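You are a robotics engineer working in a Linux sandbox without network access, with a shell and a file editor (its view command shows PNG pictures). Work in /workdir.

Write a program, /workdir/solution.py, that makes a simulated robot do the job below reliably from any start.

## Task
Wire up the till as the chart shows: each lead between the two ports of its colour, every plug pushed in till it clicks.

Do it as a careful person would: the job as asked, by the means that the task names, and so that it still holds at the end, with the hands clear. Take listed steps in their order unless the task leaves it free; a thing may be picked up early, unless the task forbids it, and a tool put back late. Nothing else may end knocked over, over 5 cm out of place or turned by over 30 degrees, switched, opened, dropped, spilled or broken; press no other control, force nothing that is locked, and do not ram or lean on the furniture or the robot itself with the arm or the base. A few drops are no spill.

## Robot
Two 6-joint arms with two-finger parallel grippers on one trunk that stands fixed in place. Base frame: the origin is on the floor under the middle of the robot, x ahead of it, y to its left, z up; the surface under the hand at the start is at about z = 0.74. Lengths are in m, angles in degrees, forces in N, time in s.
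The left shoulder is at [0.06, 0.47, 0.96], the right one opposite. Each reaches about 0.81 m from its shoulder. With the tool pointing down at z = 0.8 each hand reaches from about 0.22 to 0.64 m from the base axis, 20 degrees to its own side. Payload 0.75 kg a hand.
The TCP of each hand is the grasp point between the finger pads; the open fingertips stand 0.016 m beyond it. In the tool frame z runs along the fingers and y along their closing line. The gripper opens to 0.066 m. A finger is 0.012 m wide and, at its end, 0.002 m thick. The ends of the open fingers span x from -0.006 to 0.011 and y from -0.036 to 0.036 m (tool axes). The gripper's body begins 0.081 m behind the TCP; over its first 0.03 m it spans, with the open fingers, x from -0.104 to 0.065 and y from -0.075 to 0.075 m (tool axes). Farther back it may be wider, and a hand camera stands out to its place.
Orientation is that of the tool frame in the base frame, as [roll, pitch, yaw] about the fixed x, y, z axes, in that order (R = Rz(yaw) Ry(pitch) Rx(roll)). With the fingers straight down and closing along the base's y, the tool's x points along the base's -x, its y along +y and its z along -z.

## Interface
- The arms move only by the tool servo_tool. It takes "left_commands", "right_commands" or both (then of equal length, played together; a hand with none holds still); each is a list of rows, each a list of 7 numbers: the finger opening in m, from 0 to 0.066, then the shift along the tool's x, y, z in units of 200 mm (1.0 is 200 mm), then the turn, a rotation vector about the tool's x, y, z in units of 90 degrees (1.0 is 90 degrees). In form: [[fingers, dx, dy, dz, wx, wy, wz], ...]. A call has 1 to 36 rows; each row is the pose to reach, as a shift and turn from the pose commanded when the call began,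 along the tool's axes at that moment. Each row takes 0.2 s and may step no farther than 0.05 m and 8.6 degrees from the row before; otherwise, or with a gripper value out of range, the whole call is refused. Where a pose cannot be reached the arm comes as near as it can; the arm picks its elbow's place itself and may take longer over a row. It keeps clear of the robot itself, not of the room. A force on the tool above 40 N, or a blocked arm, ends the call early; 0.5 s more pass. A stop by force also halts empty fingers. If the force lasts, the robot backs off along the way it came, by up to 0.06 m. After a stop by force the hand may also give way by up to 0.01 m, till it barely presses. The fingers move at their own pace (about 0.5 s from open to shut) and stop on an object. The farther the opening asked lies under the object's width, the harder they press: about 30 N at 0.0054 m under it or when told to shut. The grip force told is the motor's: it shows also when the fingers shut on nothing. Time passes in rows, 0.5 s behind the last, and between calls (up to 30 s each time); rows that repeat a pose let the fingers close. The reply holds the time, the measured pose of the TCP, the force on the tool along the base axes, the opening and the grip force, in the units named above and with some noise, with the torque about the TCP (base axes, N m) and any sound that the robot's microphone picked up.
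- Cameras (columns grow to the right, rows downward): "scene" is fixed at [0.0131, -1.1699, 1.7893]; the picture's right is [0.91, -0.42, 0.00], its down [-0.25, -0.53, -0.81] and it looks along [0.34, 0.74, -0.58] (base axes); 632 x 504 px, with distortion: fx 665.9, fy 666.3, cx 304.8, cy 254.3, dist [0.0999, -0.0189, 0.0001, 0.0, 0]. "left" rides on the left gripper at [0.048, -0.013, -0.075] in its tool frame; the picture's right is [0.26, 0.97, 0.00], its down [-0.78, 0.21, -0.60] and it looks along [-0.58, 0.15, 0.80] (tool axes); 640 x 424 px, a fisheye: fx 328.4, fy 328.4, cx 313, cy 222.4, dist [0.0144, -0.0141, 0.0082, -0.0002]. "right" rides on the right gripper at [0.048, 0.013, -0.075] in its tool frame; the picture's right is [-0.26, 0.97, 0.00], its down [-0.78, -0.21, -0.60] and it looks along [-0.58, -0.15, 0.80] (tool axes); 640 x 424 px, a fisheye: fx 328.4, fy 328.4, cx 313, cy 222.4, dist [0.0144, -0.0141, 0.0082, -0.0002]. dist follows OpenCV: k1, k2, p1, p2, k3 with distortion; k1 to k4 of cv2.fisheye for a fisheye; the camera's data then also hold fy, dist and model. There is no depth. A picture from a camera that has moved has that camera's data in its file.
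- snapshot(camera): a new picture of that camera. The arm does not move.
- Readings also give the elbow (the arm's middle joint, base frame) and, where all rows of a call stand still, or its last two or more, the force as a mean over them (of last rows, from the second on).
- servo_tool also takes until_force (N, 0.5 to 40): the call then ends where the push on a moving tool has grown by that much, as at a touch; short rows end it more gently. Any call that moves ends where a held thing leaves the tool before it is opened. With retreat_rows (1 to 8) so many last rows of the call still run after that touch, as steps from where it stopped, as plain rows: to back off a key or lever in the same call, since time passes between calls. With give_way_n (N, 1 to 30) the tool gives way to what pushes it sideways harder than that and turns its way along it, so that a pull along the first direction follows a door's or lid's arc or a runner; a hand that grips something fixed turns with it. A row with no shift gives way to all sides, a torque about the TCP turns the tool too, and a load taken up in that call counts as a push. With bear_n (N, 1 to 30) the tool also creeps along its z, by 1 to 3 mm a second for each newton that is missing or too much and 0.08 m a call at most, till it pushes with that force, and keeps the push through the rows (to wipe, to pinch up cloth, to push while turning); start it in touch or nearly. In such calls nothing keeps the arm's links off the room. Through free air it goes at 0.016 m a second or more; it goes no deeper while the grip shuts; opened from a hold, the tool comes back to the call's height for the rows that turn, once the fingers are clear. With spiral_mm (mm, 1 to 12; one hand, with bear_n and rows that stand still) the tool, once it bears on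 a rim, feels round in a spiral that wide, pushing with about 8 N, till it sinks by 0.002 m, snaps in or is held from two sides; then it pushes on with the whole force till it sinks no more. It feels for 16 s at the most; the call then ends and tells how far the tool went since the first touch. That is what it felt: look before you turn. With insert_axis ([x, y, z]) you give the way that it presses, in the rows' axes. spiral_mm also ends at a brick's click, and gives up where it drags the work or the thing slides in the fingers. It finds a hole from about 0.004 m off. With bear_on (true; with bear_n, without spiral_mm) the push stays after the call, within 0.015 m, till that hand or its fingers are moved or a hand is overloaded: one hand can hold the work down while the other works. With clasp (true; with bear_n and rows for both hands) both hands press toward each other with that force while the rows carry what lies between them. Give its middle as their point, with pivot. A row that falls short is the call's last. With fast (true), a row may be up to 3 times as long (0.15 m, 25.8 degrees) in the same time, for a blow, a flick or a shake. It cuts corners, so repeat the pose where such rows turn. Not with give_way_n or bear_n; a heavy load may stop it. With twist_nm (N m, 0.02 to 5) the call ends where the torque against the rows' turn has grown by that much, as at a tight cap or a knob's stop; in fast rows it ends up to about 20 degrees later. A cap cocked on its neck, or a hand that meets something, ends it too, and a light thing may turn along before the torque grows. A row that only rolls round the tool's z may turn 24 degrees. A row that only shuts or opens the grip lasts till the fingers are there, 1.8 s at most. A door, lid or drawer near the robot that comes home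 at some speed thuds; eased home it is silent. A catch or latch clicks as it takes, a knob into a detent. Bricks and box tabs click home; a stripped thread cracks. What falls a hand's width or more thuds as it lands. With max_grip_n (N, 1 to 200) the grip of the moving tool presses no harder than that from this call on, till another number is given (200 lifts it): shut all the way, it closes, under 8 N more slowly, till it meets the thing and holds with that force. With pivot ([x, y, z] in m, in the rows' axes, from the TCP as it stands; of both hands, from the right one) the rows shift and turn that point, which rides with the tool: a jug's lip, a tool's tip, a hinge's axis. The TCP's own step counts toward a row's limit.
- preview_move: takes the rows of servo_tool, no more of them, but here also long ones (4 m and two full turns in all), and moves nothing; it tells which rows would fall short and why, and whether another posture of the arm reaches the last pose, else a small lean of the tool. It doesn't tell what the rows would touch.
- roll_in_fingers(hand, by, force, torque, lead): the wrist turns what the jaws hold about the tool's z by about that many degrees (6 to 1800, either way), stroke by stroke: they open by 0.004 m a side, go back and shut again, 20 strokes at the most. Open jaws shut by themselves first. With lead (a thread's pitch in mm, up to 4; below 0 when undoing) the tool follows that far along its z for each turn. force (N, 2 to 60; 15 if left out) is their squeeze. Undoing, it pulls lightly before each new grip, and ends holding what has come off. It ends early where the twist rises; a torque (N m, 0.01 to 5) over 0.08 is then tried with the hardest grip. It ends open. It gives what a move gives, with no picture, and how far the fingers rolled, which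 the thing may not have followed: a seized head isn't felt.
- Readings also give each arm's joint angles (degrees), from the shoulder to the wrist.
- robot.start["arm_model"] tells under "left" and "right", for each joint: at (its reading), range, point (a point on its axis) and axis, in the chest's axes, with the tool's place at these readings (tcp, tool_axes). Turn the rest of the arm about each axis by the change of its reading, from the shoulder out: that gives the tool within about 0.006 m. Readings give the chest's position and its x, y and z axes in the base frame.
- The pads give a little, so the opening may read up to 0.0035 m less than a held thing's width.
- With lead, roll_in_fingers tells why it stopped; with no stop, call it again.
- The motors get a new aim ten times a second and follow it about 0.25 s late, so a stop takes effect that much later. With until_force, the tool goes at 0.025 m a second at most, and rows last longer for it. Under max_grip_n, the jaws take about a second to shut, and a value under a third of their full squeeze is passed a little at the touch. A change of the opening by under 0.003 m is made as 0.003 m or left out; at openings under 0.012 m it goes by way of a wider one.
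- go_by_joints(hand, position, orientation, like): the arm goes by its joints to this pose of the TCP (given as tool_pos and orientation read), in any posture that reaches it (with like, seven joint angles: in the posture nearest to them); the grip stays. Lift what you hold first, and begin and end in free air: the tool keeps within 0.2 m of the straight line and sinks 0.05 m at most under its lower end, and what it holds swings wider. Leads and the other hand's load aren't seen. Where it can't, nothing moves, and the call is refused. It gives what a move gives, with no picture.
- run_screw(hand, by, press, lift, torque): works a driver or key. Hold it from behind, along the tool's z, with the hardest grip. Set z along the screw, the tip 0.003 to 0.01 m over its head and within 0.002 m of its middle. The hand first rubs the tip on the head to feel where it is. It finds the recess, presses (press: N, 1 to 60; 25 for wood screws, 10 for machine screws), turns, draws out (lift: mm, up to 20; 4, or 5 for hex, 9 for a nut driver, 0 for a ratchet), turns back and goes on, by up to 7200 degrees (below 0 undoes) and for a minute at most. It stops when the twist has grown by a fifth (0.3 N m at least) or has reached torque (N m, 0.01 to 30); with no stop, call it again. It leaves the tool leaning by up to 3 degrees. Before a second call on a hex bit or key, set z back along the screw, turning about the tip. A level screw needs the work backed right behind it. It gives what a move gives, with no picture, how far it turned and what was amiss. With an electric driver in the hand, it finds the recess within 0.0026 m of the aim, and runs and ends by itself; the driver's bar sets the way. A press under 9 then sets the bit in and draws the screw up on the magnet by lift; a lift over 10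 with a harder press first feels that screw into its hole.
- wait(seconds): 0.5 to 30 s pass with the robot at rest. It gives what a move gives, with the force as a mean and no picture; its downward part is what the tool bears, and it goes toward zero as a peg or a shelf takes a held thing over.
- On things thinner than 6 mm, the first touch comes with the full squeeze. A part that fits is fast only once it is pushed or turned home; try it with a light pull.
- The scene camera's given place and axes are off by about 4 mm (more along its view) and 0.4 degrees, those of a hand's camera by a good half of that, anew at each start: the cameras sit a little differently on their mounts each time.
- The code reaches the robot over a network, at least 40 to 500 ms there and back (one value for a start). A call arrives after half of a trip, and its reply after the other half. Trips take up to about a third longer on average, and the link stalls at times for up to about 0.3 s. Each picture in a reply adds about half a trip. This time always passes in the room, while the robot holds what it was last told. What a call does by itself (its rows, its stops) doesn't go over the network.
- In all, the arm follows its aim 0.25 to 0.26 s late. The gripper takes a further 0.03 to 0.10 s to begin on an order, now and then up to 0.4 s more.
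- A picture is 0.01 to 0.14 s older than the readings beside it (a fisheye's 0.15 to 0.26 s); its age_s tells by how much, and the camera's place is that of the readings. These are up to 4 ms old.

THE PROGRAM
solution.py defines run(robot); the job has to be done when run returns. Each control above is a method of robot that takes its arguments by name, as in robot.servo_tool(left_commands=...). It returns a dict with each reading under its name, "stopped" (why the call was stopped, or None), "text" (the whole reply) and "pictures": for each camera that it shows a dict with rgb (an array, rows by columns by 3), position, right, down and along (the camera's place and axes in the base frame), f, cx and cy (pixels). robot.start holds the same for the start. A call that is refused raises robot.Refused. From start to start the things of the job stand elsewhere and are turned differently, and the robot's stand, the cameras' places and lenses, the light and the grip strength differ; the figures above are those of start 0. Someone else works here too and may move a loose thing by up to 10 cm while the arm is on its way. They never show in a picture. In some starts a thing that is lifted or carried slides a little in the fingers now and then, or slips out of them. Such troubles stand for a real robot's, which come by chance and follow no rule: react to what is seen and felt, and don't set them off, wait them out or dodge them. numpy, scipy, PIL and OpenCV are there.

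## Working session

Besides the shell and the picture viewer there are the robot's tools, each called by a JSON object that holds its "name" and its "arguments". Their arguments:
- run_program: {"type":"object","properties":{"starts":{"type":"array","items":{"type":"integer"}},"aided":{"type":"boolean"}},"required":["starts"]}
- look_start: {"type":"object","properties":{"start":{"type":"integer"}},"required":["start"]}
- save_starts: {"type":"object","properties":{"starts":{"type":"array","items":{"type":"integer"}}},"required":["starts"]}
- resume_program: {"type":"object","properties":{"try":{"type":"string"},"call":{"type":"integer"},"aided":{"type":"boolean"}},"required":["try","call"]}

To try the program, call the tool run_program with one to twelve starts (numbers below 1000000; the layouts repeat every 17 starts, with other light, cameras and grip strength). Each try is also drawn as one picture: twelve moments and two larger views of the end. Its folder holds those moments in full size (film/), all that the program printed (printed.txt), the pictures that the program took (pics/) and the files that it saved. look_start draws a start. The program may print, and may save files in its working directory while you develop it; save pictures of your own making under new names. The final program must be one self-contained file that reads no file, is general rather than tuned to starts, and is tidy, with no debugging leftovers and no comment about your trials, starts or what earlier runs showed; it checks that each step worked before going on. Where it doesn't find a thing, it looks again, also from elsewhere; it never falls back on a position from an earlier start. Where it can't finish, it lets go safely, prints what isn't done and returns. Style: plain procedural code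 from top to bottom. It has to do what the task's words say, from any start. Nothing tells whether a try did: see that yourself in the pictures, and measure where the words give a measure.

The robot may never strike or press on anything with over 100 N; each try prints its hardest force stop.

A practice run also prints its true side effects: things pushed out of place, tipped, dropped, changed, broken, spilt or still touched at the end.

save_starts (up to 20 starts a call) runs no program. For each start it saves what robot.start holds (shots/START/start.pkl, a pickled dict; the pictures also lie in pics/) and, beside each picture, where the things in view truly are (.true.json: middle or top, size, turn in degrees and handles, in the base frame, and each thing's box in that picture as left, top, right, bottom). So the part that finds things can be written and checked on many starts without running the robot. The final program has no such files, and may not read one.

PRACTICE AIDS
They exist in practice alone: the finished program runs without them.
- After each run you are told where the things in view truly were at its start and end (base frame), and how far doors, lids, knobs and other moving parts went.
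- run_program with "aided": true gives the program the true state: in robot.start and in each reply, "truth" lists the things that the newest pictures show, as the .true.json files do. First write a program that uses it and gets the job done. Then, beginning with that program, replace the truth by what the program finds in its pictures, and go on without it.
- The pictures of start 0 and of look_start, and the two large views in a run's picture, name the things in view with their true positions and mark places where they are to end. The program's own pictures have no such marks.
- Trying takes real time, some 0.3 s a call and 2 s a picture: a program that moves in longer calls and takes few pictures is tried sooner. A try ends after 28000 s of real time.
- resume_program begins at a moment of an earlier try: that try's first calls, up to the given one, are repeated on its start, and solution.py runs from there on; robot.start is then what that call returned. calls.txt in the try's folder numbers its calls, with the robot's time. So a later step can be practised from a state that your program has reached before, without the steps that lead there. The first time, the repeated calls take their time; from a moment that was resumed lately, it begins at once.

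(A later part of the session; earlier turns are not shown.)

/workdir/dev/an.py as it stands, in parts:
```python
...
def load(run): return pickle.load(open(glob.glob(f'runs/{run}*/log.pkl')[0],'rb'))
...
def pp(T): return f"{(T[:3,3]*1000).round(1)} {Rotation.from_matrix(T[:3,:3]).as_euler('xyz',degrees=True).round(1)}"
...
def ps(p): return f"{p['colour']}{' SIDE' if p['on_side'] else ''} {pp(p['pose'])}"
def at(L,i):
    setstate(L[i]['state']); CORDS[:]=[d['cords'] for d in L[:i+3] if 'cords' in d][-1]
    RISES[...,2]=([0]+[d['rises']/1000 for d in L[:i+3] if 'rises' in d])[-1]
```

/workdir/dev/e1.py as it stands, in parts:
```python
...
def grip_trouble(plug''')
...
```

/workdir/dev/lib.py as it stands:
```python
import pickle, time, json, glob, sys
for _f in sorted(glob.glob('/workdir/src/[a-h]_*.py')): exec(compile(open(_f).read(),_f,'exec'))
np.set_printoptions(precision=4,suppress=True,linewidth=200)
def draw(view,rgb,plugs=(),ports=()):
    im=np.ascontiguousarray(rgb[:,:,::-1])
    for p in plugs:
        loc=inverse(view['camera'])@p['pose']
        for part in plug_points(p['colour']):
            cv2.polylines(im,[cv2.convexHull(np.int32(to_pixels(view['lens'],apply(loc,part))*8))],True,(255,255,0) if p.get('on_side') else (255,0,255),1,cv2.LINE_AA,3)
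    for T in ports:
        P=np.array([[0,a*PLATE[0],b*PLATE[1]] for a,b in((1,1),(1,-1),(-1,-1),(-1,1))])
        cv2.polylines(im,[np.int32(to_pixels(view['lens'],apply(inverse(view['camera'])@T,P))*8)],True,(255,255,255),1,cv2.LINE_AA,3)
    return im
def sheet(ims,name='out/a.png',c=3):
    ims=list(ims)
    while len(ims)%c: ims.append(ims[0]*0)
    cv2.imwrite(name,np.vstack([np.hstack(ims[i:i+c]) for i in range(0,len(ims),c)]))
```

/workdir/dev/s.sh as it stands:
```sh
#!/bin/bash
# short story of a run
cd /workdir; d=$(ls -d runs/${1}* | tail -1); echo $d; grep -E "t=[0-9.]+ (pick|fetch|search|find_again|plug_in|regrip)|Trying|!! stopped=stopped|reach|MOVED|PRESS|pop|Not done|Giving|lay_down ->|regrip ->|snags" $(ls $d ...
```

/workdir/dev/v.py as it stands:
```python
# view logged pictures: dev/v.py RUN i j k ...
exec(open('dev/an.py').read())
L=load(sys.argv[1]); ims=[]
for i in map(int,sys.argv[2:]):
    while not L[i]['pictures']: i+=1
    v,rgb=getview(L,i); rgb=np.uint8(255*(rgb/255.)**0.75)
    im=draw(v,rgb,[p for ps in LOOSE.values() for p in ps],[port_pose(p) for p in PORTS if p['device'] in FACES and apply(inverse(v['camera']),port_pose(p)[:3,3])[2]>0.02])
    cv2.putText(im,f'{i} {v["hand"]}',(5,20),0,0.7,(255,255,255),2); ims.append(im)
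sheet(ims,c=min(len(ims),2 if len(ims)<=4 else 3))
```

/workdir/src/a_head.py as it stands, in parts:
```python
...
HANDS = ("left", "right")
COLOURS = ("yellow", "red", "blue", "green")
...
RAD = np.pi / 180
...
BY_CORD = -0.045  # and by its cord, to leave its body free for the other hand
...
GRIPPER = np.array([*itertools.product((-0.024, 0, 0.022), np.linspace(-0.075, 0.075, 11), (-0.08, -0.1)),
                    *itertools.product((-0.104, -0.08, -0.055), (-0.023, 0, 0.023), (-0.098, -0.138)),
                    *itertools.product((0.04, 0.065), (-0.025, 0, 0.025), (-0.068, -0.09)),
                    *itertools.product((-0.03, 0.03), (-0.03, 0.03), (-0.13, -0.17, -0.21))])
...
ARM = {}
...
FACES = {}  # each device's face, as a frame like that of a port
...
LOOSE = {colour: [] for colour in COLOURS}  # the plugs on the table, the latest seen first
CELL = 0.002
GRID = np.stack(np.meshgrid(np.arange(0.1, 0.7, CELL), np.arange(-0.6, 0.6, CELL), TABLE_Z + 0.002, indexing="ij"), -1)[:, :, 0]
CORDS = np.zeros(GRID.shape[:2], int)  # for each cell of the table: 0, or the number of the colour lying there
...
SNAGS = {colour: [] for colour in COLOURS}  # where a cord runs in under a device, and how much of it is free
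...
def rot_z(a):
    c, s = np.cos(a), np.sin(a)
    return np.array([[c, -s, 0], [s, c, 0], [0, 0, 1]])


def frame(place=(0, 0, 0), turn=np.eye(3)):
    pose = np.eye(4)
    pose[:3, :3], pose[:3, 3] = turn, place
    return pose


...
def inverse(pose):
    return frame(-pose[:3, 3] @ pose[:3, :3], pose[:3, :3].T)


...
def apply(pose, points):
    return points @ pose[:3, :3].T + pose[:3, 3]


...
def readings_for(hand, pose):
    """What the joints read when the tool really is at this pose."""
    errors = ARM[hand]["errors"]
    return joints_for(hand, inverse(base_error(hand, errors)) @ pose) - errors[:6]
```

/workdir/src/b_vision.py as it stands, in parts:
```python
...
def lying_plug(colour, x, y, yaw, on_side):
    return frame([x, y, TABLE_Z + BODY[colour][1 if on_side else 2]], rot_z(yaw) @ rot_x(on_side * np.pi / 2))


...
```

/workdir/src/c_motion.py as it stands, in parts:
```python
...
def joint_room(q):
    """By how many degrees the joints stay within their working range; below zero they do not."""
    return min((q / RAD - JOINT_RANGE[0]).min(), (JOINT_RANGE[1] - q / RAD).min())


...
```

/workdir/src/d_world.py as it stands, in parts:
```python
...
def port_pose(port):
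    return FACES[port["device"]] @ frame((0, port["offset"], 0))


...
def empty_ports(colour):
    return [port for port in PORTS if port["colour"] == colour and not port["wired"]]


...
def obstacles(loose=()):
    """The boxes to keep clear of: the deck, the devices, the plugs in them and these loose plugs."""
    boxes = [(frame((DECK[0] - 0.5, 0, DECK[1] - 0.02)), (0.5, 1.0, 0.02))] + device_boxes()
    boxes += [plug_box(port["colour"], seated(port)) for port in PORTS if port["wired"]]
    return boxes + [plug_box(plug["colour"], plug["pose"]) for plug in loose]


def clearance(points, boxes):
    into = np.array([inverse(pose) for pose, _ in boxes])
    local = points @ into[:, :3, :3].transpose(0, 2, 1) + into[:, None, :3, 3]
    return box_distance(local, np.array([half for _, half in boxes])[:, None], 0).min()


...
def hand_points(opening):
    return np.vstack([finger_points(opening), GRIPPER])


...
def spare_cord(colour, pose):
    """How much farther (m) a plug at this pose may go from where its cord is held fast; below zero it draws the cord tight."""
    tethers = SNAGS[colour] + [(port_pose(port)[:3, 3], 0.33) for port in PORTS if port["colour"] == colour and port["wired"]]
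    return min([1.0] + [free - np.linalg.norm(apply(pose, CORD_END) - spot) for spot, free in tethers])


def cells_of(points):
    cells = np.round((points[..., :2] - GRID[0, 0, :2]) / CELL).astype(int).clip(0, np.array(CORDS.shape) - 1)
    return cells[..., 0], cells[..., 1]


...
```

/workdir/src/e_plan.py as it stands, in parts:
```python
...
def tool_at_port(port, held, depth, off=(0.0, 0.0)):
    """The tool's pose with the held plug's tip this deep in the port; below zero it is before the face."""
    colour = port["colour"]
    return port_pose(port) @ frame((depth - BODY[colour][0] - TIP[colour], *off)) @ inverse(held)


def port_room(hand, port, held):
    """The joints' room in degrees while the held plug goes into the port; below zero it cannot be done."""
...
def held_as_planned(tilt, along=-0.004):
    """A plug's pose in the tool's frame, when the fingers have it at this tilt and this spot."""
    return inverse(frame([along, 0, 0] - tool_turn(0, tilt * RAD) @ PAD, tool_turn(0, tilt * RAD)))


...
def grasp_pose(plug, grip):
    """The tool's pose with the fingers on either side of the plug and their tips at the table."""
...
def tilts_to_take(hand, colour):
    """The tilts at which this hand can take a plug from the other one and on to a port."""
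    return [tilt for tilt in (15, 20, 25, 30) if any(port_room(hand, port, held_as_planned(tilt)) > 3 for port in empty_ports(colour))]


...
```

```bash
cd /workdir && dev/s.sh 083_start53 0 9999 190; grep -n -A8 "survey ->" runs/083_start51/trace.txt | cut -c1-200; dev/s.sh 083_start51 0 9999 190
```

```text
runs/083_start53
[26] find_snags -> {'blue': [(array([0.391 , -0.3483, 0.742 ]), np.float64(0.20487915318543162))]}
[26] pick blue [204.5 -171.5 746.8] [0.7 -0.2 130.8] right t45 l0 a-9 s8 -> printer 2.0
[38] plug_in right printer blue room 6
[58] PRESS printer blue right -0.3(-2) 0.2(-2) 0.6(-2) 0.9(-2) 1.5(-2) [1.5 1.3 -2. ] [3. -6. 3.] 15 => False
[60] plug_in right printer blue room 5
[78] PRESS printer blue right 4.1(-2) 7.6(-3) 10.9(-3) [10.9 -3.1 -3.1] [-2. -16. 1.] 5 => False
[83] PRESS printer blue right 12.1(-2) 17.3(-1) [17.3 -5. -1.1] [4. -11. 4.] 12 => True
[92] pick red [218.7 106.6 745.6] [-2.5 -0.5 -125.5] left t45 l0 a-4 s14 -> printer 1.5
[106] plug_in left printer red room 28
[126] PRESS printer red left 4.1(-0) 6.6(-1) 8.3(-1) 10.5(-1) [10.5 0.7 -1. ] [-2. 9. -2.] 7 => True
[131] pick green [388.2 -166.2 746.6] [-2.3 -1.6 52.7] right t15 l-10 a-4 s14 -> scale 1.0
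[142] plug_in right till green room 19
[164] PRESS till green right 3.3(-2) 4.8(-2) 5.9(-2) 6.6(-2) 8.8(-2) [8.8 -0.5 -1.6] [-1. -6. 0.] 8 => True
[169] pick green [339.5 -124.9 744.2] [4.6 2. 47.4] right t15 l0 a-4 s14 -> scale 0.3
[182] plug_in right scale green room 8
[198] PRESS scale green right 3.0(0) 4.9(-0) 7.7(-0) [7.7 -0. -0.3] [1. -3. -1.] 10 => True
[203] pick yellow [380.1 -32.6 745.5] [-3.7 -7.8 118.9] left t-20 l-20 a-4 s8 -> printer 4.2
[218] plug_in left cash drawer yellow room 23
[240] PRESS cash drawer yellow left 7.0(-0) 10.2(-0) 13.3(-1) 15.7(-1) [15.7 0.8 -0.6] [3. -0. -0.] 12 => True
[245] pick blue [322.4 -68.1 748.3] [-10.7 -2.9 -4.2] right t25 l0 a-4 s14 -> till 0.0
[266] lay_down -> ['yellow SIDE [341.9 -41.5 748. ] [70.7 -3.2 -64.6]', 'red [261.3 75.8 747.5] [-0.5 -1. -133.2]']
[266] pick yellow SIDE [341.9 -41.5 748. ] [70.7 -3.2 -64.6] right t25 l10 a-45 s14 -> None 1.4
[287] lay_down -> ['yellow [329.8 -60.4 747.4] [1.9 0.4 -64. ]', 'red [279.1 32. 747.1] [3.9 1.8 -102. ]']
[287] pick yellow [329.8 -60.4 747.4] [1.9 0.4 -64. ] left t25 l0 a-4 s14 -> printer 0.0
[299] plug_in left printer yellow room 22
[320] PRESS printer yellow left 6.1(-2) 10.6(-1) 13.8(-1) 17.0(0) [17. 4.7 0.1] [2. -1. -2.] 13 => False
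[326] PRESS printer yellow left 17.9(-0) 19.7(-0) 21.7(-0) [21.7 4.8 -0.1] [6. 5. 0.] 13 => True
[335] pick red [279.1 32. 747.1] [3.9 1.8 -102. ] right t-20 l0 a-4 s14 -> till 2.4
  X the red plug is not where it was.
[339] pick red [254.7 37.2 746.1] [-2.8 -0.4 -117.7] right t-10 l-20 a-4 s8 -> till 3.7
[349] regrip [-3.3 0.3 14. ] tilt -12.5 side False firm True w 0.012 at [284.2 -38.2 747. ] [0. 0. -96.4] right t20 l0 a-4 s4 -> till 0.0
[359] regrip -> [-1. 0.3 11.9] tilt 20.7 side False firm True w 0.0119
[359] plug_in right till red room 23
[378] PRESS till red right 6.6(-1) 10.7(-1) [10.7 -0.1 -0.8] [-5. -10. -2.] 5 => True
[383] search blue
[386] pick blue SIDE [314.3 -163.9 747.4] [86.9 0.5 -35.5] right t0 l0 a-4 s14 -> None 4.0
[404] lay_down -> ['blue SIDE [332.1 -211.4 747.7] [75.6 -2.8 -35.2]']
[404] pick blue SIDE [332.1 -211.4 747.7] [75.6 -2.8 -35.2] right t0 l0 a-4 s14 -> None 4.0
  X the blue plug is not where it was.
[411] search blue
[414] pick blue SIDE [333. -218. 745.7] [60.7 0.6 -39.6] right t0 l0 a-9 s14 -> None 4.9
[435] lay_down -> ['blue [272.2 -189. 749.3] [11.6 -2.2 -9.4]']
[435] pick blue [272.2 -189. 749.3] [11.6 -2.2 -9.4] right t0 l0 a-4 s14 -> till 2.0
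[453] lay_down -> ['blue SIDE [373.7 -191.2 749.3] [91.3 0.1 3.5]']
[453] pick blue SIDE [373.7 -191.2 749.3] [91.3 0.1 3.5] right t40 l0 a-4 s14 -> None 4.8
[472] lay_down -> ['blue SIDE [286.4 -156.4 748.9] [90. 0.1 49.8]']
[472] pick blue SIDE [286.4 -156.4 748.9] [90. 0.1 49.8] right t0 l0 a-4 s14 -> None 4.0
[489] lay_down -> ['blue SIDE [331.3 -169.5 748.5] [91.9 0.9 16.9]']
[489] pick blue SIDE [331.3 -169.5 748.5] [91.9 0.9 16.9] right t0 l0 a-4 s14 -> None 4.0
[507] lay_down -> ['blue SIDE [333.4 -204.6 748.4] [91.6 0.9 13. ]']
[507] pick blue SIDE [333.4 -204.6 748.4] [91.6 0.9 13. ] right t0 l0 a-9 s14 -> None 4.9
[525] lay_down -> ['blue SIDE [288.8 -204.7 748.4] [92.3 1. -4.6]']
[525] pick blue SIDE [288.8 -204.7 748.4] [92.3 1. -4.6] right t0 l0 a-4 s14 -> None 4.0
[543] lay_down -> ['blue SIDE [308.8 -245.9 752.2] [88.5 11.8 -11.5]']
[543] pick blue SIDE [308.8 -245.9 752.2] [88.5 11.8 -11.5] right t0 l20 a-4 s8 -> None 6.1
[562] lay_down -> ['blue SIDE [373.6 -187.1 749.6] [91.2 0.3 14.3]']
[562] pick blue SIDE [373.6 -187.1 749.6] [91.2 0.3 14.3] right t30 l-20 a-4 s8 -> None 6.0
[580] lay_down -> ['blue [288.3 -148.4 746.9] [0.8 -3. 40.5]']
[580] pick blue [288.3 -148.4 746.9] [0.8 -3. 40.5] right t15 l0 a-4 s14 -> till 0.6
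[598] lay_down -> ['blue SIDE [331.1 -167.1 748.4] [91.5 0.6 14.9]']
[598] pick blue SIDE [331.1 -167.1 748.4] [91.5 0.6 14.9] right t0 l0 a-4 s14 -> None 4.0
[617] lay_down -> ['blue [346.6 -236.3 748.6] [0.9 -2.3 0.4]']
[617] pick blue [346.6 -236.3 748.6] [0.9 -2.3 0.4] right t15 l0 a-22 s8 -> None 8.4
[636] lay_down -> ['blue SIDE [352.3 -238. 749.3] [91.4 0.5 0.1]']
[636] pick blue SIDE [352.3 -238. 749.3] [91.4 0.5 0.1] right t15 l-20 a-4 s8 -> None 5.7
[654] lay_down -> ['blue SIDE [312.4 -240.4 751.2] [88.7 8.6 -9.9]']
[654] pick blue SIDE [312.4 -240.4 751.2] [88.7 8.6 -9.9] right t10 l-10 a9 s8 -> None 8.3
[673] lay_down -> ['blue SIDE [274.3 -234.2 753.7] [84.6 3.4 -10.1]']
[673] pick blue SIDE [274.3 -234.2 753.7] [84.6 3.4 -10.1] right t0 l0 a-4 s14 -> None 4.0
[690] lay_down -> ['blue SIDE [336. -163. 748.3] [92.1 1.1 30.2]']
[690] pick blue SIDE [336. -163. 748.3] [92.1 1.1 30.2] right t0 l0 a-4 s14 -> None 4.0
[707] lay_down -> ['blue SIDE [333. -204.9 748.9] [92.6 0.8 12.6]']
[707] pick blue SIDE [333. -204.9 748.9] [92.6 0.8 12.6] right t0 l0 a-9 s14 -> None 4.9
[725] lay_down -> ['blue SIDE [372.4 -141.1 749. ] [91.6 0.7 52.9]']
[725] pick blue SIDE [372.4 -141.1 749. ] [91.6 0.7 52.9] right t20 l0 a-9 s14 -> None 5.6
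[743] lay_down -> ['blue SIDE [382.1 -234.4 749.1] [91.4 -0.1 5.4]']
[743] pick blue SIDE [382.1 -234.4 749.1] [91.4 -0.1 5.4] right t35 l-30 a-4 s8 -> None 7.2
[761] lay_down -> ['blue SIDE [325.1 -262.5 749. ] [91.3 0.4 -17.3]']
[761] pick blue SIDE [325.1 -262.5 749. ] [91.3 0.4 -17.3] right t0 l0 a-4 s14 -> None 4.0
[781] lay_down -> ['blue SIDE [334.1 -123.4 749. ] [91.6 1. 34.9]']
[781] pick blue SIDE [334.1 -123.4 749. ] [91.6 1. 34.9] right t15 l0 a-4 s14 -> None 4.3
[798] lay_down -> ['blue SIDE [371. -180.7 749.5] [91.3 0.4 16.5]']
[798] pick blue SIDE [371. -180.7 749.5] [91.3 0.4 16.5] right t30 l-10 a-4 s14 -> None 5.3
[815] lay_down -> ['blue SIDE [353.2 -241.6 749.5] [90.4 0.3 -4.2]']
[815] pick blue SIDE [353.2 -241.6 749.5] [90.4 0.3 -4.2] right t20 l0 a-4 s14 -> None 4.4
[832] lay_down -> ['blue SIDE [284.1 -114.6 749. ] [89.4 0.3 47.6]']
[832] pick blue SIDE [284.1 -114.6 749. ] [89.4 0.3 47.6] right t0 l0 a-4 s14 -> None 4.0
[850] lay_down -> ['blue SIDE [335.6 -163.2 749.2] [91.9 0.6 32. ]']
[850] pick blue SIDE [335.6 -163.2 749.2] [91.9 0.6 32. ] right t0 l0 a-4 s14 -> None 4.0
[867] lay_down -> ['blue SIDE [289.7 -151.4 748.6] [87.5 0.7 28.8]']
[867] pick blue SIDE [289.7 -151.4 748.6] [87.5 0.7 28.8] right t0 l0 a-4 s14 -> None 4.0
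[884] lay_down -> ['blue SIDE [290.5 -202.3 748.6] [92.4 2. -5.1]']
[884] pick blue SIDE [290.5 -202.3 748.6] [92.4 2. -5.1] right t0 l0 a-4 s14 -> None 4.0
[901] lay_down -> ['blue SIDE [328.7 -256.4 749.1] [85.4 -1.3 -22.5]']
[901] pick blue SIDE [328.7 -256.4 749.1] [85.4 -1.3 -22.5] right t0 l0 a-4 s14 -> None 4.0
3:[26]    survey -> left [-1.5 -0.4  0.   4.9 -0.6 -1. ] [-0.6  1.4  0.7] [-0.08 -0.05 -0.02] [ 0.1  1.5 -0.8] [-0.01 -0.18] | right [-0.8  0.1 -0.2  1.3  0.   1.9] [0.2 0.2 0.7] [-0.07 -0.    0.  ] [
4-      printer [496.4 148.1 785.3] [0.  0.  0.3]
5-      till [521.6 -88.  785.3] [0.  0.  0.2]
6-      cash drawer [501.4 380.8 785.3] [ 0.   0.  -1.4]
7-      scale [ 484.3 -329.3  785.3] [  0.    0.  -25.6]
8-      yellow [408.7  99.5 747.3] [   2.2    1.4 -105.2]
9-      yellow [453.8  84.9 747.9] [   1.5   -1.6 -108.1]
10-      red [342.1 198.9 746.6] [ -1.7   1.  -95.1]
11-      red [389.7 194.3 747. ] [ -0.4   1.  -94.8]
runs/083_start51
[26] find_snags -> {'yellow': [(array([0.4943, 0.2879, 0.742 ]), np.float64(0.17237832337181017))]}
[26] pick yellow [453.8 84.9 747.9] [1.5 -1.6 -108.1] left t15 l20 a-4 s8 -> cash drawer 1.6
[38] regrip [0.4 0.9 21.7] tilt 14.7 side False firm True w 0.0158 at [385.4 127.6 747. ] [0. -0. -105.4] left t25 l0 a-4 s4 -> cash drawer 0.0
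[52] regrip -> [-9.8 0.8 20.3] tilt 26.5 side False firm True w 0.0158
[52] plug_in left cash drawer yellow room 8
[74] PRESS cash drawer yellow left 5.8(0) 9.6(-1) 12.0(-1) 14.5(-1) 17.2(-1) 19.5(-1) [19.5 0.9 -0.6] [0. 2. -0.] 10 => True
[79] pick yellow [411.2 99.8 742. ] [-6.8 8.2 -105.6] left t25 l10 a-4 s14 -> printer 0.7
[91] plug_in left printer yellow room 20
[110] PRESS printer yellow left 3.3(-0) 7.5(-0) 10.8(-0) 14.9(0) [14.9 1.5 0.1] [3. 2. -1.] 14 => True
[115] pick green [278.2 -11.9 744.1] [-0.3 -2.3 115.8] right t25 l0 a-4 s14 -> till 0.0
[126] plug_in right till green room 25
[147] PRESS till green right 3.3(0) 5.1(-0) 5.7(-1) 6.1(-2) 8.0(-1) 9.2(-1) [9.2 0.1 -1.4] [0. -4. 2.] 11 => True
[152] pick green [322.7 8.7 747. ] [-0.9 1.7 115.1] right t25 l0 a-4 s14 -> scale 0.0
  X the green plug is not where it was.
[154] pick green [325.8 -19.8 745.5] [4.5 -2.4 96.7] right t25 l0 a-4 s14 -> scale 1.1
[164] plug_in right scale green room 29
 [165] !! stopped=stopped in row 5 (right hand): the held thing left the tool; the commanded pose is now the measured one heard=thud ['stopped in row 5 (right hand): the held thing left the 
  X the right arm was held up.
[165] search green
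[167] pick green [329.5 -17.3 745. ] [-5.3 0. 98.2] right t25 l0 a-4 s14 -> scale 0.0
[177] plug_in right scale green room 29
 [178] !! stopped=stopped in row 6 (right hand): the held thing left the tool; the commanded pose is now the measured one heard=thud ['stopped in row 6 (right hand): the held thing left the 
  X the right arm was held up.
[178] search green
[180] pick green [334.1 -15.1 744.5] [-5.2 0.4 96.7] right t25 l0 a-4 s14 -> scale 0.0
[190] plug_in right scale green room 29
[210] PRESS scale green right 4.3(-0) 6.5(-0) 7.8(-1) 9.2(-1) [9.2 0.2 -1. ] [2. -6. -1.] 9 => True
[215] pick red [389.7 194.3 747. ] [-0.4 1. -94.8] left t25 l0 a-4 s14 -> printer 0.0
[226] plug_in left printer red room 25
[245] PRESS printer red left 5.0(0) 7.7(-0) 10.0(-0) [10. 0.8 -0.2] [1. 4. 0.] 11 => True
[250] pick blue [304.9 -92.4 744.4] [0.3 -2.3 91.4] right t30 l0 a-4 s14 -> till 0.1
[261] plug_in right till blue room 8
[286] PRESS till blue right 4.8(-1) 6.0(-2) 6.6(-2) 7.4(-2) 8.5(-3) 9.2(-3) 9.8(-3) [9.8 -0.4 -2.5] [-1. -9. 1.] 12 => True
[291] pick blue [261.2 -90. 745.3] [5.3 -1.3 89.3] left t-20 l10 a-4 s14 -> printer 3.1
[304] regrip [-4.6 1. 12.4] tilt -15.1 side False firm True w 0.0158 at [304.5 -15.2 747. ] [0. 0. 33.3] left t20 l0 a-4 s4 -> printer 0.0
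  X the fingers did not shut on the blue lead alone.
[318] pick blue [330.6 30.5 745.3] [-0.8 0.2 61.1] left t20 l0 a-4 s14 -> printer 0.1
[330] plug_in left printer blue room 21
[355] PRESS printer blue left 4.5(-0) 6.4(-1) 6.9(-1) 8.0(-2) 8.7(-1) 9.1(-2) 11.0(-2) 12.3(-2) 13.5(-2) [13.5 -0.4 -1.7] [5. 3. 0.] 18 => True
[360] pick red [352.3 89.5 746.2] [1.5 -1.5 -53.5] right t-20 l10 a-4 s14 -> till 3.4
[373] regrip [-6.3 -0.6 12.2] tilt -2.5 side False firm True w 0.0119 at [333.9 39.9 747. ] [0. 0. -6.] right t25 l0 a-4 s4 -> till 0.0
[386] regrip -> [-10.2 0.7 14.5] tilt 27.9 side False firm True w 0.0119
[386] plug_in right till red room 20
[391] regrip [-12.2 -0.4 18.4] tilt 28.3 side False firm False w 0.0119 at [471.7 -89.4 748. ] [0. 0. 1.5] right t25 l0 a-4 s4 -> till 0.0
[402] regrip -> [-0.7 -0. 13.4] tilt 25.0 side False firm False w 0.0119
[402] regrip [-0.7 -0. 13.4] tilt 25.0 side False firm False w 0.0119 at [472.5 -87.7 747. ] [0. 0. 1.8] right t25 l0 a-4 s4 -> till 0.0
[416] regrip -> [1.4 -0. 14.1] tilt 25.5 side False firm False w 0.0119
[416] regrip [1.4 -0. 14.1] tilt 25.5 side False firm False w 0.0119 at [457.8 -85.8 747. ] [0. 0. 2.5] right t25 l0 a-4 s4 -> till 0.0
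  X the fingers did not shut on the red lead alone.
[427] pick red [475.4 -95.5 746.7] [3.3 -0.2 -22. ] right t25 l0 a-4 s14 -> till 0.0
[437] plug_in right till red room 18
[456] PRESS till red right 4.9(-0) 6.8(-0) 8.3(-0) 10.3(-1) [10.3 -0.1 -0.6] [-2. -6. -1.] 10 => True
```

View /workdir/runs/083_start53/film.png

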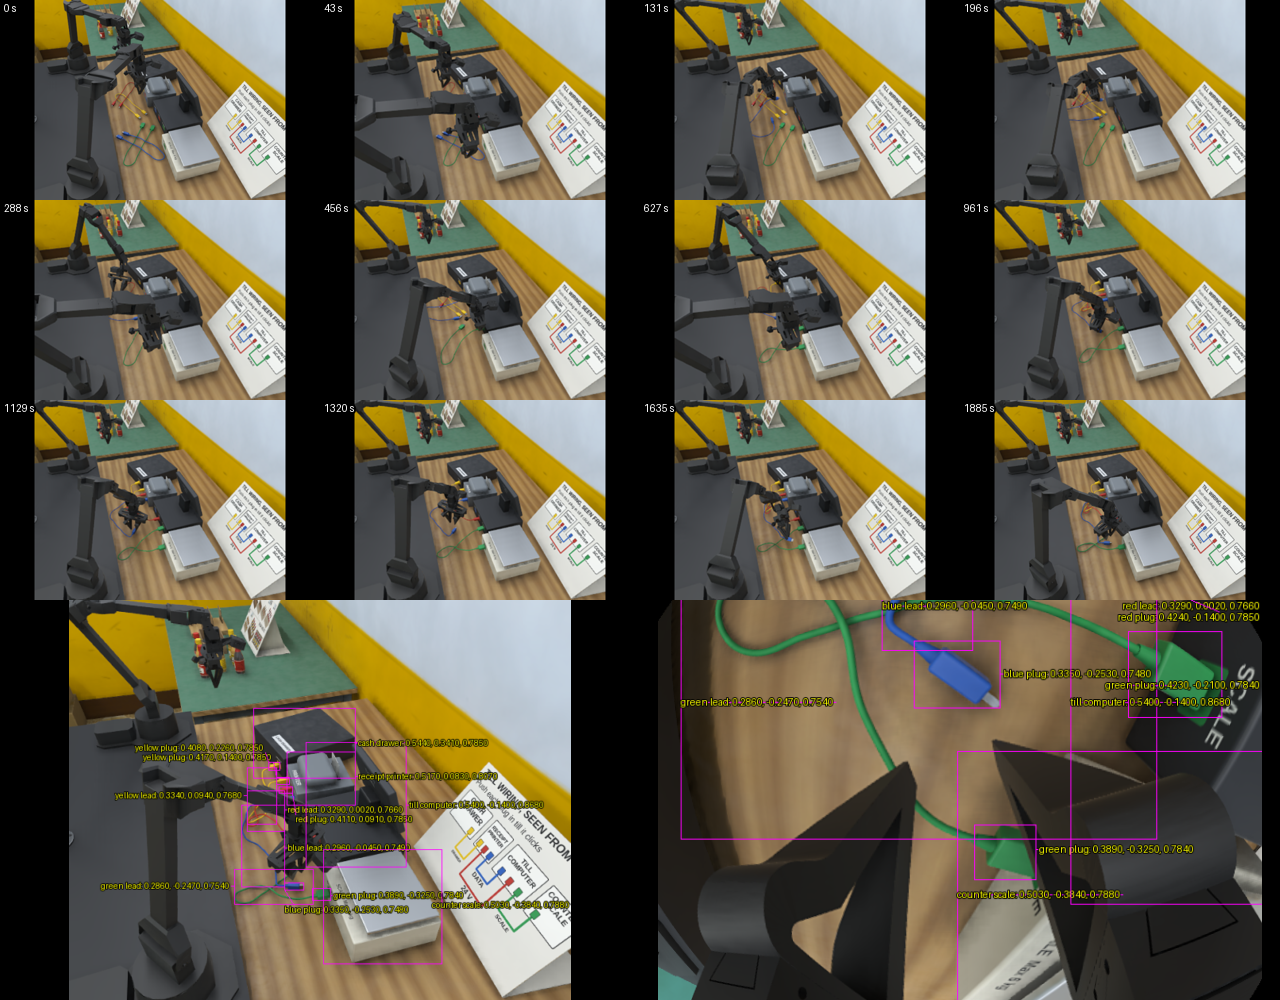

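```bash
cd /workdir && awk '{ if (match($0,/\[[0-9]+\]/)) n=substr($0,RSTART+1,RLENGTH-2)+0; if ((n>=245 && n<=287)||(n>=435&&n<=453)||(n>=580&&n<=598)) print }' runs/083_start53/trace.txt | cut -c1-200
cat > dev/t95.py <<'X'
exec(open('dev/an.py').read())
L=load('083_start53'); at(L,489)
port=empty_ports('blue')[0]; print(pp(port_pose(port)), [ (n,pp(f)) for n,f in FACES.items()])
for h in HANDS:
    print(h,[(t,round(port_room(h,port,held_as_planned(t)),1)) for t in range(5,61,5)], tilts_to_take(h,'blue'))
    print('   clear',[(t,round(1000*clearance(apply(tool_at_port(port,held_as_planned(t),0.009),hand_points(0.03)),obstacles()),1)) for t in range(5,61,5)])
    for t in (15,25,35): print('   q',t,[(readings_for(h,tool_at_port(port,held_as_planned(t),d))/RAD).round() for d in(-0.05,0.015)])
plug=LOOSE['blue'][0]; print(ps(plug))
for h in HANDS:
  for tilt in (35,25,20,10,0,-10,-20):
    print(h,tilt,[ (lean,round(grip_trouble(plug,g),1),round(joint_room(readings_for(h,grasp_pose(plug,g))))) for lean in (0,-10,10,-20,20) for g in [dict(hand=h,tilt=tilt,lean=lean,reverse=False,along=BY_CORD,spare=0.014)]])
X
python dev/t95.py
```

```text
[245]    plug_in -> True
[245] t=631.7 pick blue [322.4 -68.1 748.3] [-10.7  -2.9  -4.2] right t25 l0 a-4 s14 -> till 0.0
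[248]    sight -> blue SIDE [323.8 -66.9 749.3] [ 88.7   0.6 -45. ] rim 0.076 
[251]    sight -> blue SIDE [324.4 -68.2 747.7] [ 89.6  -1.9 -45.4] rim 0.077 
[257]    check_load -> True [-0.3  0.3  7.1] tilt 0.1 side True firm False w 0.0119
[257]    pick -> right [-0.3  0.3  7.1] tilt 0.1 side True firm True w 0.0119
[257] t=658.5 lay_down [-0.3  0.3  7.1] tilt 0.1 side True firm True w 0.0119
[257]    choose_rest -> [ 330.  -200.   755.2] [42.  0. 20.]
[266]    lay_down -> ['yellow SIDE [341.9 -41.5 748. ] [ 70.7  -3.2 -64.6]', 'red [261.3  75.8 747.5] [  -0.5   -1.  -133.2]']
[266] t=674.0 pick yellow SIDE [341.9 -41.5 748. ] [ 70.7  -3.2 -64.6] right t25 l10 a-45 s14 -> None 1.4
[268]    sight -> yellow [342.2 -40.6 747. ] [  0.    1.  -63.6] rim 0.069 
[271]    sight -> yellow [342.2 -41.8 746.3] [ -1.   -0.5 -63.9] rim 0.084 
[278]    check_load -> True [-1.4  0.1 11.9] tilt 14.2 side False firm False w 0.016
[278]    pick -> right [-1.4  0.1 11.9] tilt 14.2 side False firm True w 0.016
[278] t=694.0 lay_down [-1.4  0.1 11.9] tilt 14.2 side False firm True w 0.016
[278]    choose_rest -> [330. -60. 747.] [  0.   0. -60.]
[287]    lay_down -> ['yellow [329.8 -60.4 747.4] [  1.9   0.4 -64. ]', 'red [279.1  32.  747.1] [   3.9    1.8 -102. ]']
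[287] t=706.9 pick yellow [329.8 -60.4 747.4] [  1.9   0.4 -64. ] left t25 l0 a-4 s14 -> printer 0.0
[435]    lay_down -> ['blue [ 272.2 -189.   749.3] [11.6 -2.2 -9.4]']
[435] t=1049.7 pick blue [ 272.2 -189.   749.3] [11.6 -2.2 -9.4] right t0 l0 a-4 s14 -> till 2.0
[437]    sight -> blue SIDE [ 273.6 -188.9  747.6] [89.5 -1.8 -6.7] rim 0.083 
[439]    sight -> blue SIDE [ 272.8 -188.6  748.3] [87.3  0.7 -7.2] rim 0.080 
[445]    check_load -> True [-0.9  0.4  7.4] tilt 0.7 side True firm False w 0.0119
[445]    pick -> right [-0.9  0.4  7.4] tilt 0.7 side True firm True w 0.0119
[445] t=1066.5 lay_down [-0.9  0.4  7.4] tilt 0.7 side True firm True w 0.0119
[445]    choose_rest -> [ 370. -180.  755.] [42.  0. 40.]
[453]    lay_down -> ['blue SIDE [ 373.7 -191.2  749.3] [91.3  0.1  3.5]']
[453] t=1081.5 pick blue SIDE [ 373.7 -191.2  749.3] [91.3  0.1  3.5] right t40 l0 a-4 s14 -> None 4.8
[580]    lay_down -> ['blue [ 288.3 -148.4  746.9] [ 0.8 -3.  40.5]']
[580] t=1310.3 pick blue [ 288.3 -148.4  746.9] [ 0.8 -3.  40.5] right t15 l0 a-4 s14 -> till 0.6
[582]    sight -> blue SIDE [ 287.1 -152.2  747.6] [89.3  0.1 42.5] rim 0.077 
[585]    sight -> blue SIDE [ 286.3 -152.5  747.8] [87.9 -3.5 42.9] rim 0.083 
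[591]    check_load -> True [-1.6  0.2  7.1] tilt -0.8 side True firm False w 0.0119
[591]    pick -> right [-1.6  0.2  7.1] tilt -0.8 side True firm True w 0.0119
[591] t=1330.0 lay_down [-1.6  0.2  7.1] tilt -0.8 side True firm True w 0.0119
[591]    choose_rest -> [ 330.  -160.   755.2] [42.  0. 20.]
[598]    lay_down -> ['blue SIDE [ 331.1 -167.1  748.4] [91.5  0.6 14.9]']
[598] t=1343.7 pick blue SIDE [ 331.1 -167.1  748.4] [91.5  0.6 14.9] right t0 l0 a-4 s14 -> None 4.0
[433.5 -73.2 785.9] [0.  0.  0.2] [('printer', '[419.   83.5 785.9] [ 0.   0.  -4.3]'), ('till', '[ 433.8 -143.2  785.9] [0.  0.  0.2]'), ('cash drawer', '[402.7 311.3 786.1] [ 0.  0. 10.]'), ('scale', '[ 396.1 -384.3  785.7] [ 0.   0.  -2.1]')]
left [(5, -1.0), (10, np.float64(-17.1)), (15, np.float64(-17.1)), (20, np.float64(-17.1)), (25, np.float64(-17.1)), (30, np.float64(-3.7)), (35, np.float64(-0.7)), (40, 0.1), (45, 0.1), (50, np.float64(0.1)), (55, 0.1), (60, np.float64(-0.3))] []
   clear [(5, np.float64(2.7)), (10, np.float64(5.5)), (15, np.float64(8.3)), (20, np.float64(11.2)), (25, np.float64(12.8)), (30, np.float64(12.7)), (35, np.float64(12.6)), (40, np.float64(12.6)), (45, np.float64(12.6)), (50, np.float64(12.7)), (55, np.float64(12.9)), (60, np.float64(13.0))]
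   q 15 [array([ 65.,  66.,  31., -12.,  76.,  64.]), array([ 60.,  76.,  11., -11.,  85.,  57.])]
   q 25 [array([ 68.,  61.,  43., -23.,  68.,  73.]), array([ 63.,  77.,  11., -21.,  80.,  61.])]
   q 35 [array([ 71.,  59.,  50., -36.,  63.,  83.]), array([ 65.,  68.,  33., -33.,  67.,  72.])]
right [(5, -1.0), (10, np.float64(22.5)), (15, np.float64(24.3)), (20, np.float64(25.6)), (25, np.float64(26.6)), (30, np.float64(27.1)), (35, np.float64(27.3)), (40, np.float64(27.1)), (45, np.float64(26.4)), (50, np.float64(25.4)), (55, np.float64(24.1)), (60, np.float64(22.3))] [15, 20, 25, 30]
   clear [(5, np.float64(2.7)), (10, np.float64(5.5)), (15, np.float64(8.3)), (20, np.float64(11.2)), (25, np.float64(12.8)), (30, np.float64(12.7)), (35, np.float64(12.6)), (40, np.float64(12.6)), (45, np.float64(12.6)), (50, np.float64(12.7)), (55, np.float64(12.9)), (60, np.float64(13.0))]
   q 15 [array([ 58.,  36.,  91., -16.,  44.,  67.]), array([ 52.,  42.,  79., -13.,  48.,  58.])]
   q 25 [array([ 62.,  34.,  96., -32.,  39.,  83.]), array([ 55.,  39.,  86., -28.,  41.,  72.])]
   q 35 [array([ 66.,  35., 100., -50.,  39., 102.]), array([ 59.,  39.,  91., -47.,  37.,  91.])]Traceback (most recent call last):
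  File "/workdir/dev/t95.py", line 8, in <module>
    plug=LOOSE['blue'][0]; print(ps(plug))
         ~~~~~~~~~~~~~^^^
IndexError: list index out of range
```

```bash
cd /workdir && cat > dev/t95.py <<'X'
exec(open('dev/an.py').read())
L=load('083_start53'); at(L,593)
hand='right'; load_=ARM[hand]['load']; print(load_['on_side'], SNAGS)
boxes=obstacles([p for v in LOOSE.values() for p in v]); colour='blue'
own=(CORDS==3); space=ndimage.distance_transform_edt((CORDS==0)|own)*CELL
for yaw in (-90,-60,-20,20,60):
  print('yaw',yaw)
  for x in (0.27,0.31,0.35):
    row=[]
    for y in np.arange(-0.24,0.21,0.04):
        plug=lying_plug(colour,x,y,yaw*RAD,False)
        rooms=[min(joint_room(readings_for('left',pose)),700*clearance(apply(pose,GRIPPER),boxes)) for sw in (-0.6,0.6) for pose in [plug@frame(turn=rot_z(sw))@inverse(held_as_planned(25,BY_CORD))]]
        axis=apply(plug,np.array([[a,0,0] for a in (-0.04,-0.02,0,0.02)]))
        row.append(f"{min(rooms):4.0f}/{1000*space[cells_of(axis)].min():3.0f}/{1000*spare_cord(colour,plug):4.0f}")
    print(x,' '.join(row))
X
python dev/t95.py; python dev/v.py 083_start53 383 386 598 617
```

```text
True {'yellow': [], 'red': [], 'blue': [(array([ 0.391 , -0.3483,  0.742 ]), np.float64(0.20487915318543162))], 'green': []}
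yaw -90
0.27  -17/  2/  17  -17/ 32/ -15  -11/ 66/ -49  -11/ 72/ -85  -11/ 58/-122  -11/ 18/-159  -11/  0/-197  -11/  0/-235  -11/  0/-274  -41/  0/-313  -69/  6/-352  -57/ 26/-391
0.31  -17/  2/  40  -17/ 13/   4  -17/ 46/ -33    3/ 34/ -71    0/ 20/-109   -2/  8/-148   -3/  2/-187   -3/  2/-226   -7/  2/-265   -9/  2/-305  -34/ 31/-344  -33/ 20/-384
0.35  -17/  0/  56  -17/  0/  17  -17/  8/ -22   -9/  0/ -62  -11/  0/-101  -21/  4/-141  -19/  3/-181  -17/  2/-220  -12/  2/-260  -17/  0/-300  -24/  0/-340  -27/  8/-380
yaw -60
0.27  -17/  0/   9  -17/ 32/ -21  -11/ 63/ -54  -11/ 80/ -89  -11/ 66/-124  -11/ 30/-161  -11/  6/-198  -11/  0/-236  -11/  2/-274  -11/  0/-313  -11/ 10/-351  -11/ 30/-390
0.31  -17/  2/  35  -17/ 10/   1   -3/ 50/ -35   -3/ 43/ -72   -3/ 27/-110   -3/ 20/-148   -3/  3/-186   -3/  0/-225   -3/  2/-264   -3/  0/-303   -3/ 24/-343   -3/ 37/-382
0.35  -17/  4/  54  -17/  2/  17   -4/ 26/ -21    1/  7/ -60   -3/  0/ -99   -3/ 10/-139   -3/  0/-178   -3/  0/-218    0/  2/-257   -6/  0/-297   -6/  4/-337   -6/  0/-377
yaw -20
0.27  -17/  6/  10  -17/ 34/ -17  -17/ 71/ -48  -17/ 68/ -81  -11/ 57/-115  -11/ 42/-150  -11/ 18/-187  -11/  4/-224  -11/  2/-262  -31/  0/-299  -65/  6/-338  -61/ 21/-376
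0.31  -17/  2/  31  -17/ 22/   8  -17/ 50/ -26  -17/ 30/ -61   -7/ 18/ -98   -7/  6/-135   -7/  4/-173   -7/  0/-211   -7/  2/-250  -33/  4/-289  -42/ 22/-328  -38/ 32/-367
0.35  -17/  0/  48  -17/ 10/  28  -17/ 25/  -9  -17/  0/ -47  -11/  0/ -85    7/  0/-124    5/  0/-163    0/  0/-202   -4/  0/-242   -6/  2/-281   -5/  4/-321   -5/  2/-360
yaw 20
0.27  -17/  0/  -9  -17/ 30/  -1  -17/ 69/ -29  -17/ 63/ -61  -17/ 54/ -94  -17/ 40/-129  -11/ 17/-165  -11/  0/-202  -11/  2/-239  -11/  0/-277  -11/  0/-315  -11/  8/-353
0.31  -17/  2/  10  -17/ 30/  27  -17/ 42/  -5  -17/ 28/ -40  -17/ 16/ -76  -17/  2/-113   -8/  8/-150   -7/  2/-188   -7/  3/-227   -7/  2/-265   -7/ 10/-304   -7/ 28/-343
0.35  -17/  7/  25  -17/ 17/  50  -17/ 13/  14  -17/  0/ -24  -17/  0/ -62  -17/  4/-101  -17/ 13/-140    4/  0/-179   13/  0/-218   13/  0/-257    9/  4/-297    6/  0/-337
yaw 60
0.27  -17/  2/ -17  -17/ 11/  17  -17/ 49/  -5  -17/ 67/ -37  -17/ 55/ -71  -17/ 41/-106  -17/  3/-142  -11/  2/-179  -11/  2/-217  -11/  0/-255  -11/  2/-293  -11/  6/-331
0.31  -17/  2/  -0  -17/ 15/  36  -17/ 44/  19  -17/ 29/ -16  -17/ 24/ -53  -17/  6/ -90  -17/  6/-128  -17/  0/-166   -3/  0/-205   -3/  3/-244   -3/ 20/-283   -3/ 35/-322
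0.35  -17/  0/  13  -17/  0/  51  -17/ 11/  36  -17/  0/  -2  -17/  0/ -40  -17/  8/ -79  -17/  0/-118  -17/  0/-158   -7/  0/-197   -3/  4/-237   -3/  0/-277   -3/  3/-316
```

View /workdir/out/a.png

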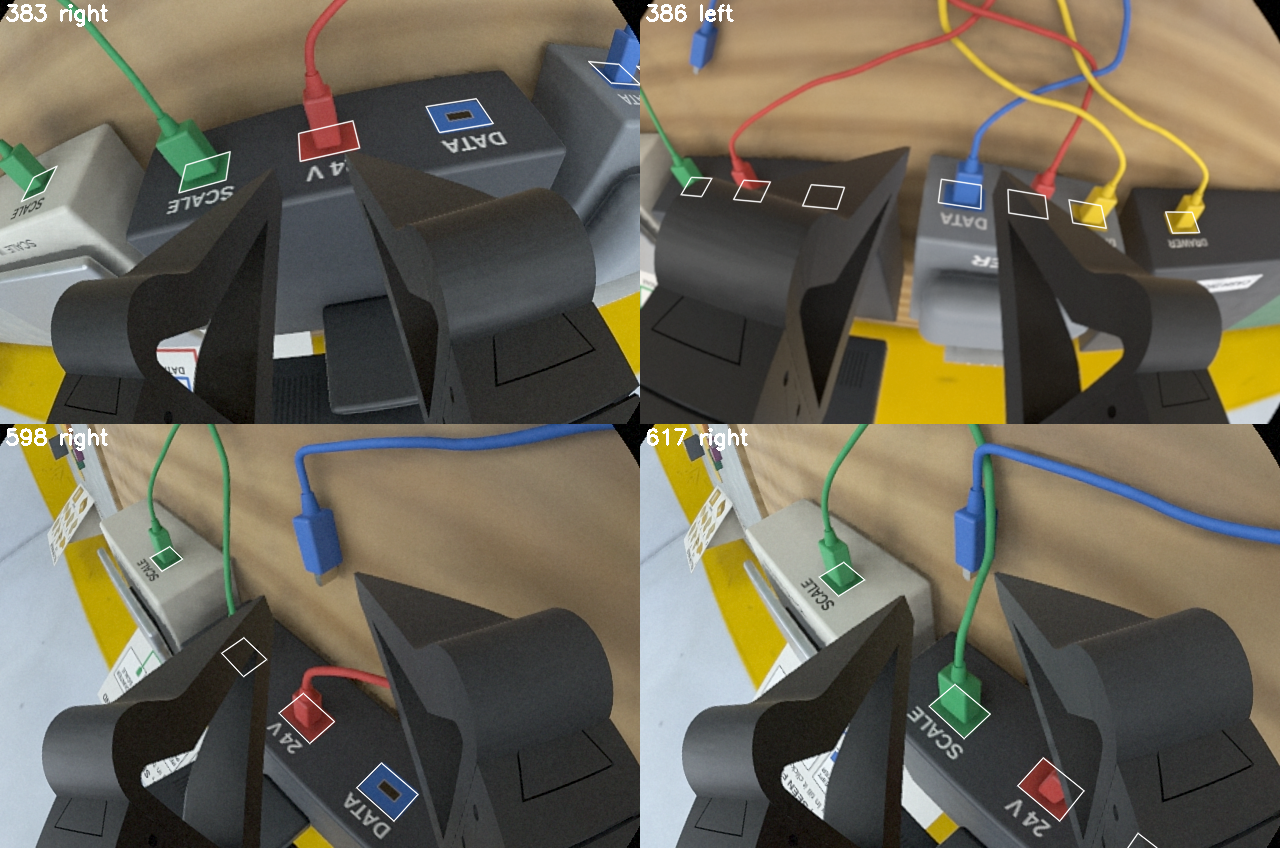

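```bash
cd /workdir && cat > dev/t96.py <<'X'
exec(open('dev/an.py').read())
for run in sys.argv[1:]:
    L=load(run); S=L[40]['state']['SNAGS']
    for c,sn in S.items():
        for spot,free in sn:
            near=(np.linalg.norm(GRID-spot,axis=-1)<0.08)&(GRID[...,0]<spot[0]-0.015)
            out=[]
            for i,d in enumerate(L):
                if 'cords' in d and i>26:
                    n=int(((d['cords']==COLOURS.index(c)+1)&near).sum()); w=sum(p['wired'] for p in d['state']['PORTS'] if p['colour']==c)
                    if w==2: break
                    if not out or out[-1][1:]!=(n,w): out.append((i,n,w))
            print(run,c,spot.round(3),round(free,3),out[:25])
    del L
X
python dev/t96.py 083_start53 083_start55 083_start56 083_start61 083_start67 083_start51 082_start42 082_start43 082_start45
```

```text
083_start53 blue [ 0.391 -0.348  0.742] 0.205 [(29, 105, 0), (92, 105, 1), (171, 1, 1), (268, 0, 1)]
083_start55 yellow [0.506 0.184 0.742] 0.175 [(28, 23, 0), (62, 59, 0), (103, 59, 1), (105, 62, 1)]
083_start56 yellow [0.581 0.203 0.742] 0.186 [(28, 0, 0), (63, 0, 1), (65, 202, 1)]
083_start61 yellow [0.496 0.096 0.742] 0.169 [(28, 57, 0), (63, 57, 1), (66, 66, 1), (86, 82, 1)]
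083_start67 yellow [0.508 0.346 0.742] 0.122 [(29, 103, 0), (143, 173, 0), (219, 173, 1), (221, 176, 1), (255, 205, 1), (392, 173, 1), (395, 226, 1), (400, 215, 1)]
083_start51 yellow [0.494 0.288 0.742] 0.172 [(28, 147, 0), (79, 147, 1), (81, 183, 1)]
082_start42 blue [0.522 0.012 0.742] 0.26 [(29, 0, 0), (207, 0, 1), (209, 61, 1), (260, 290, 1)]
082_start42 green [ 0.462 -0.246  0.742] 0.093 [(29, 107, 0), (31, 116, 0), (52, 133, 0), (60, 143, 0), (136, 167, 0), (209, 218, 0), (260, 242, 0), (321, 250, 0), (325, 249, 0), (331, 253, 0), (376, 253, 1), (379, 255, 1), (381, 251, 1), (383, 221, 1)]
082_start43 yellow [0.488 0.211 0.742] 0.197 [(29, 116, 0), (101, 118, 0), (178, 118, 1), (180, 163, 1)]
082_start45 yellow [0.524 0.322 0.742] 0.196 [(28, 84, 0), (63, 84, 1), (66, 71, 1), (112, 62, 1), (114, 88, 1), (120, 89, 1)]
```

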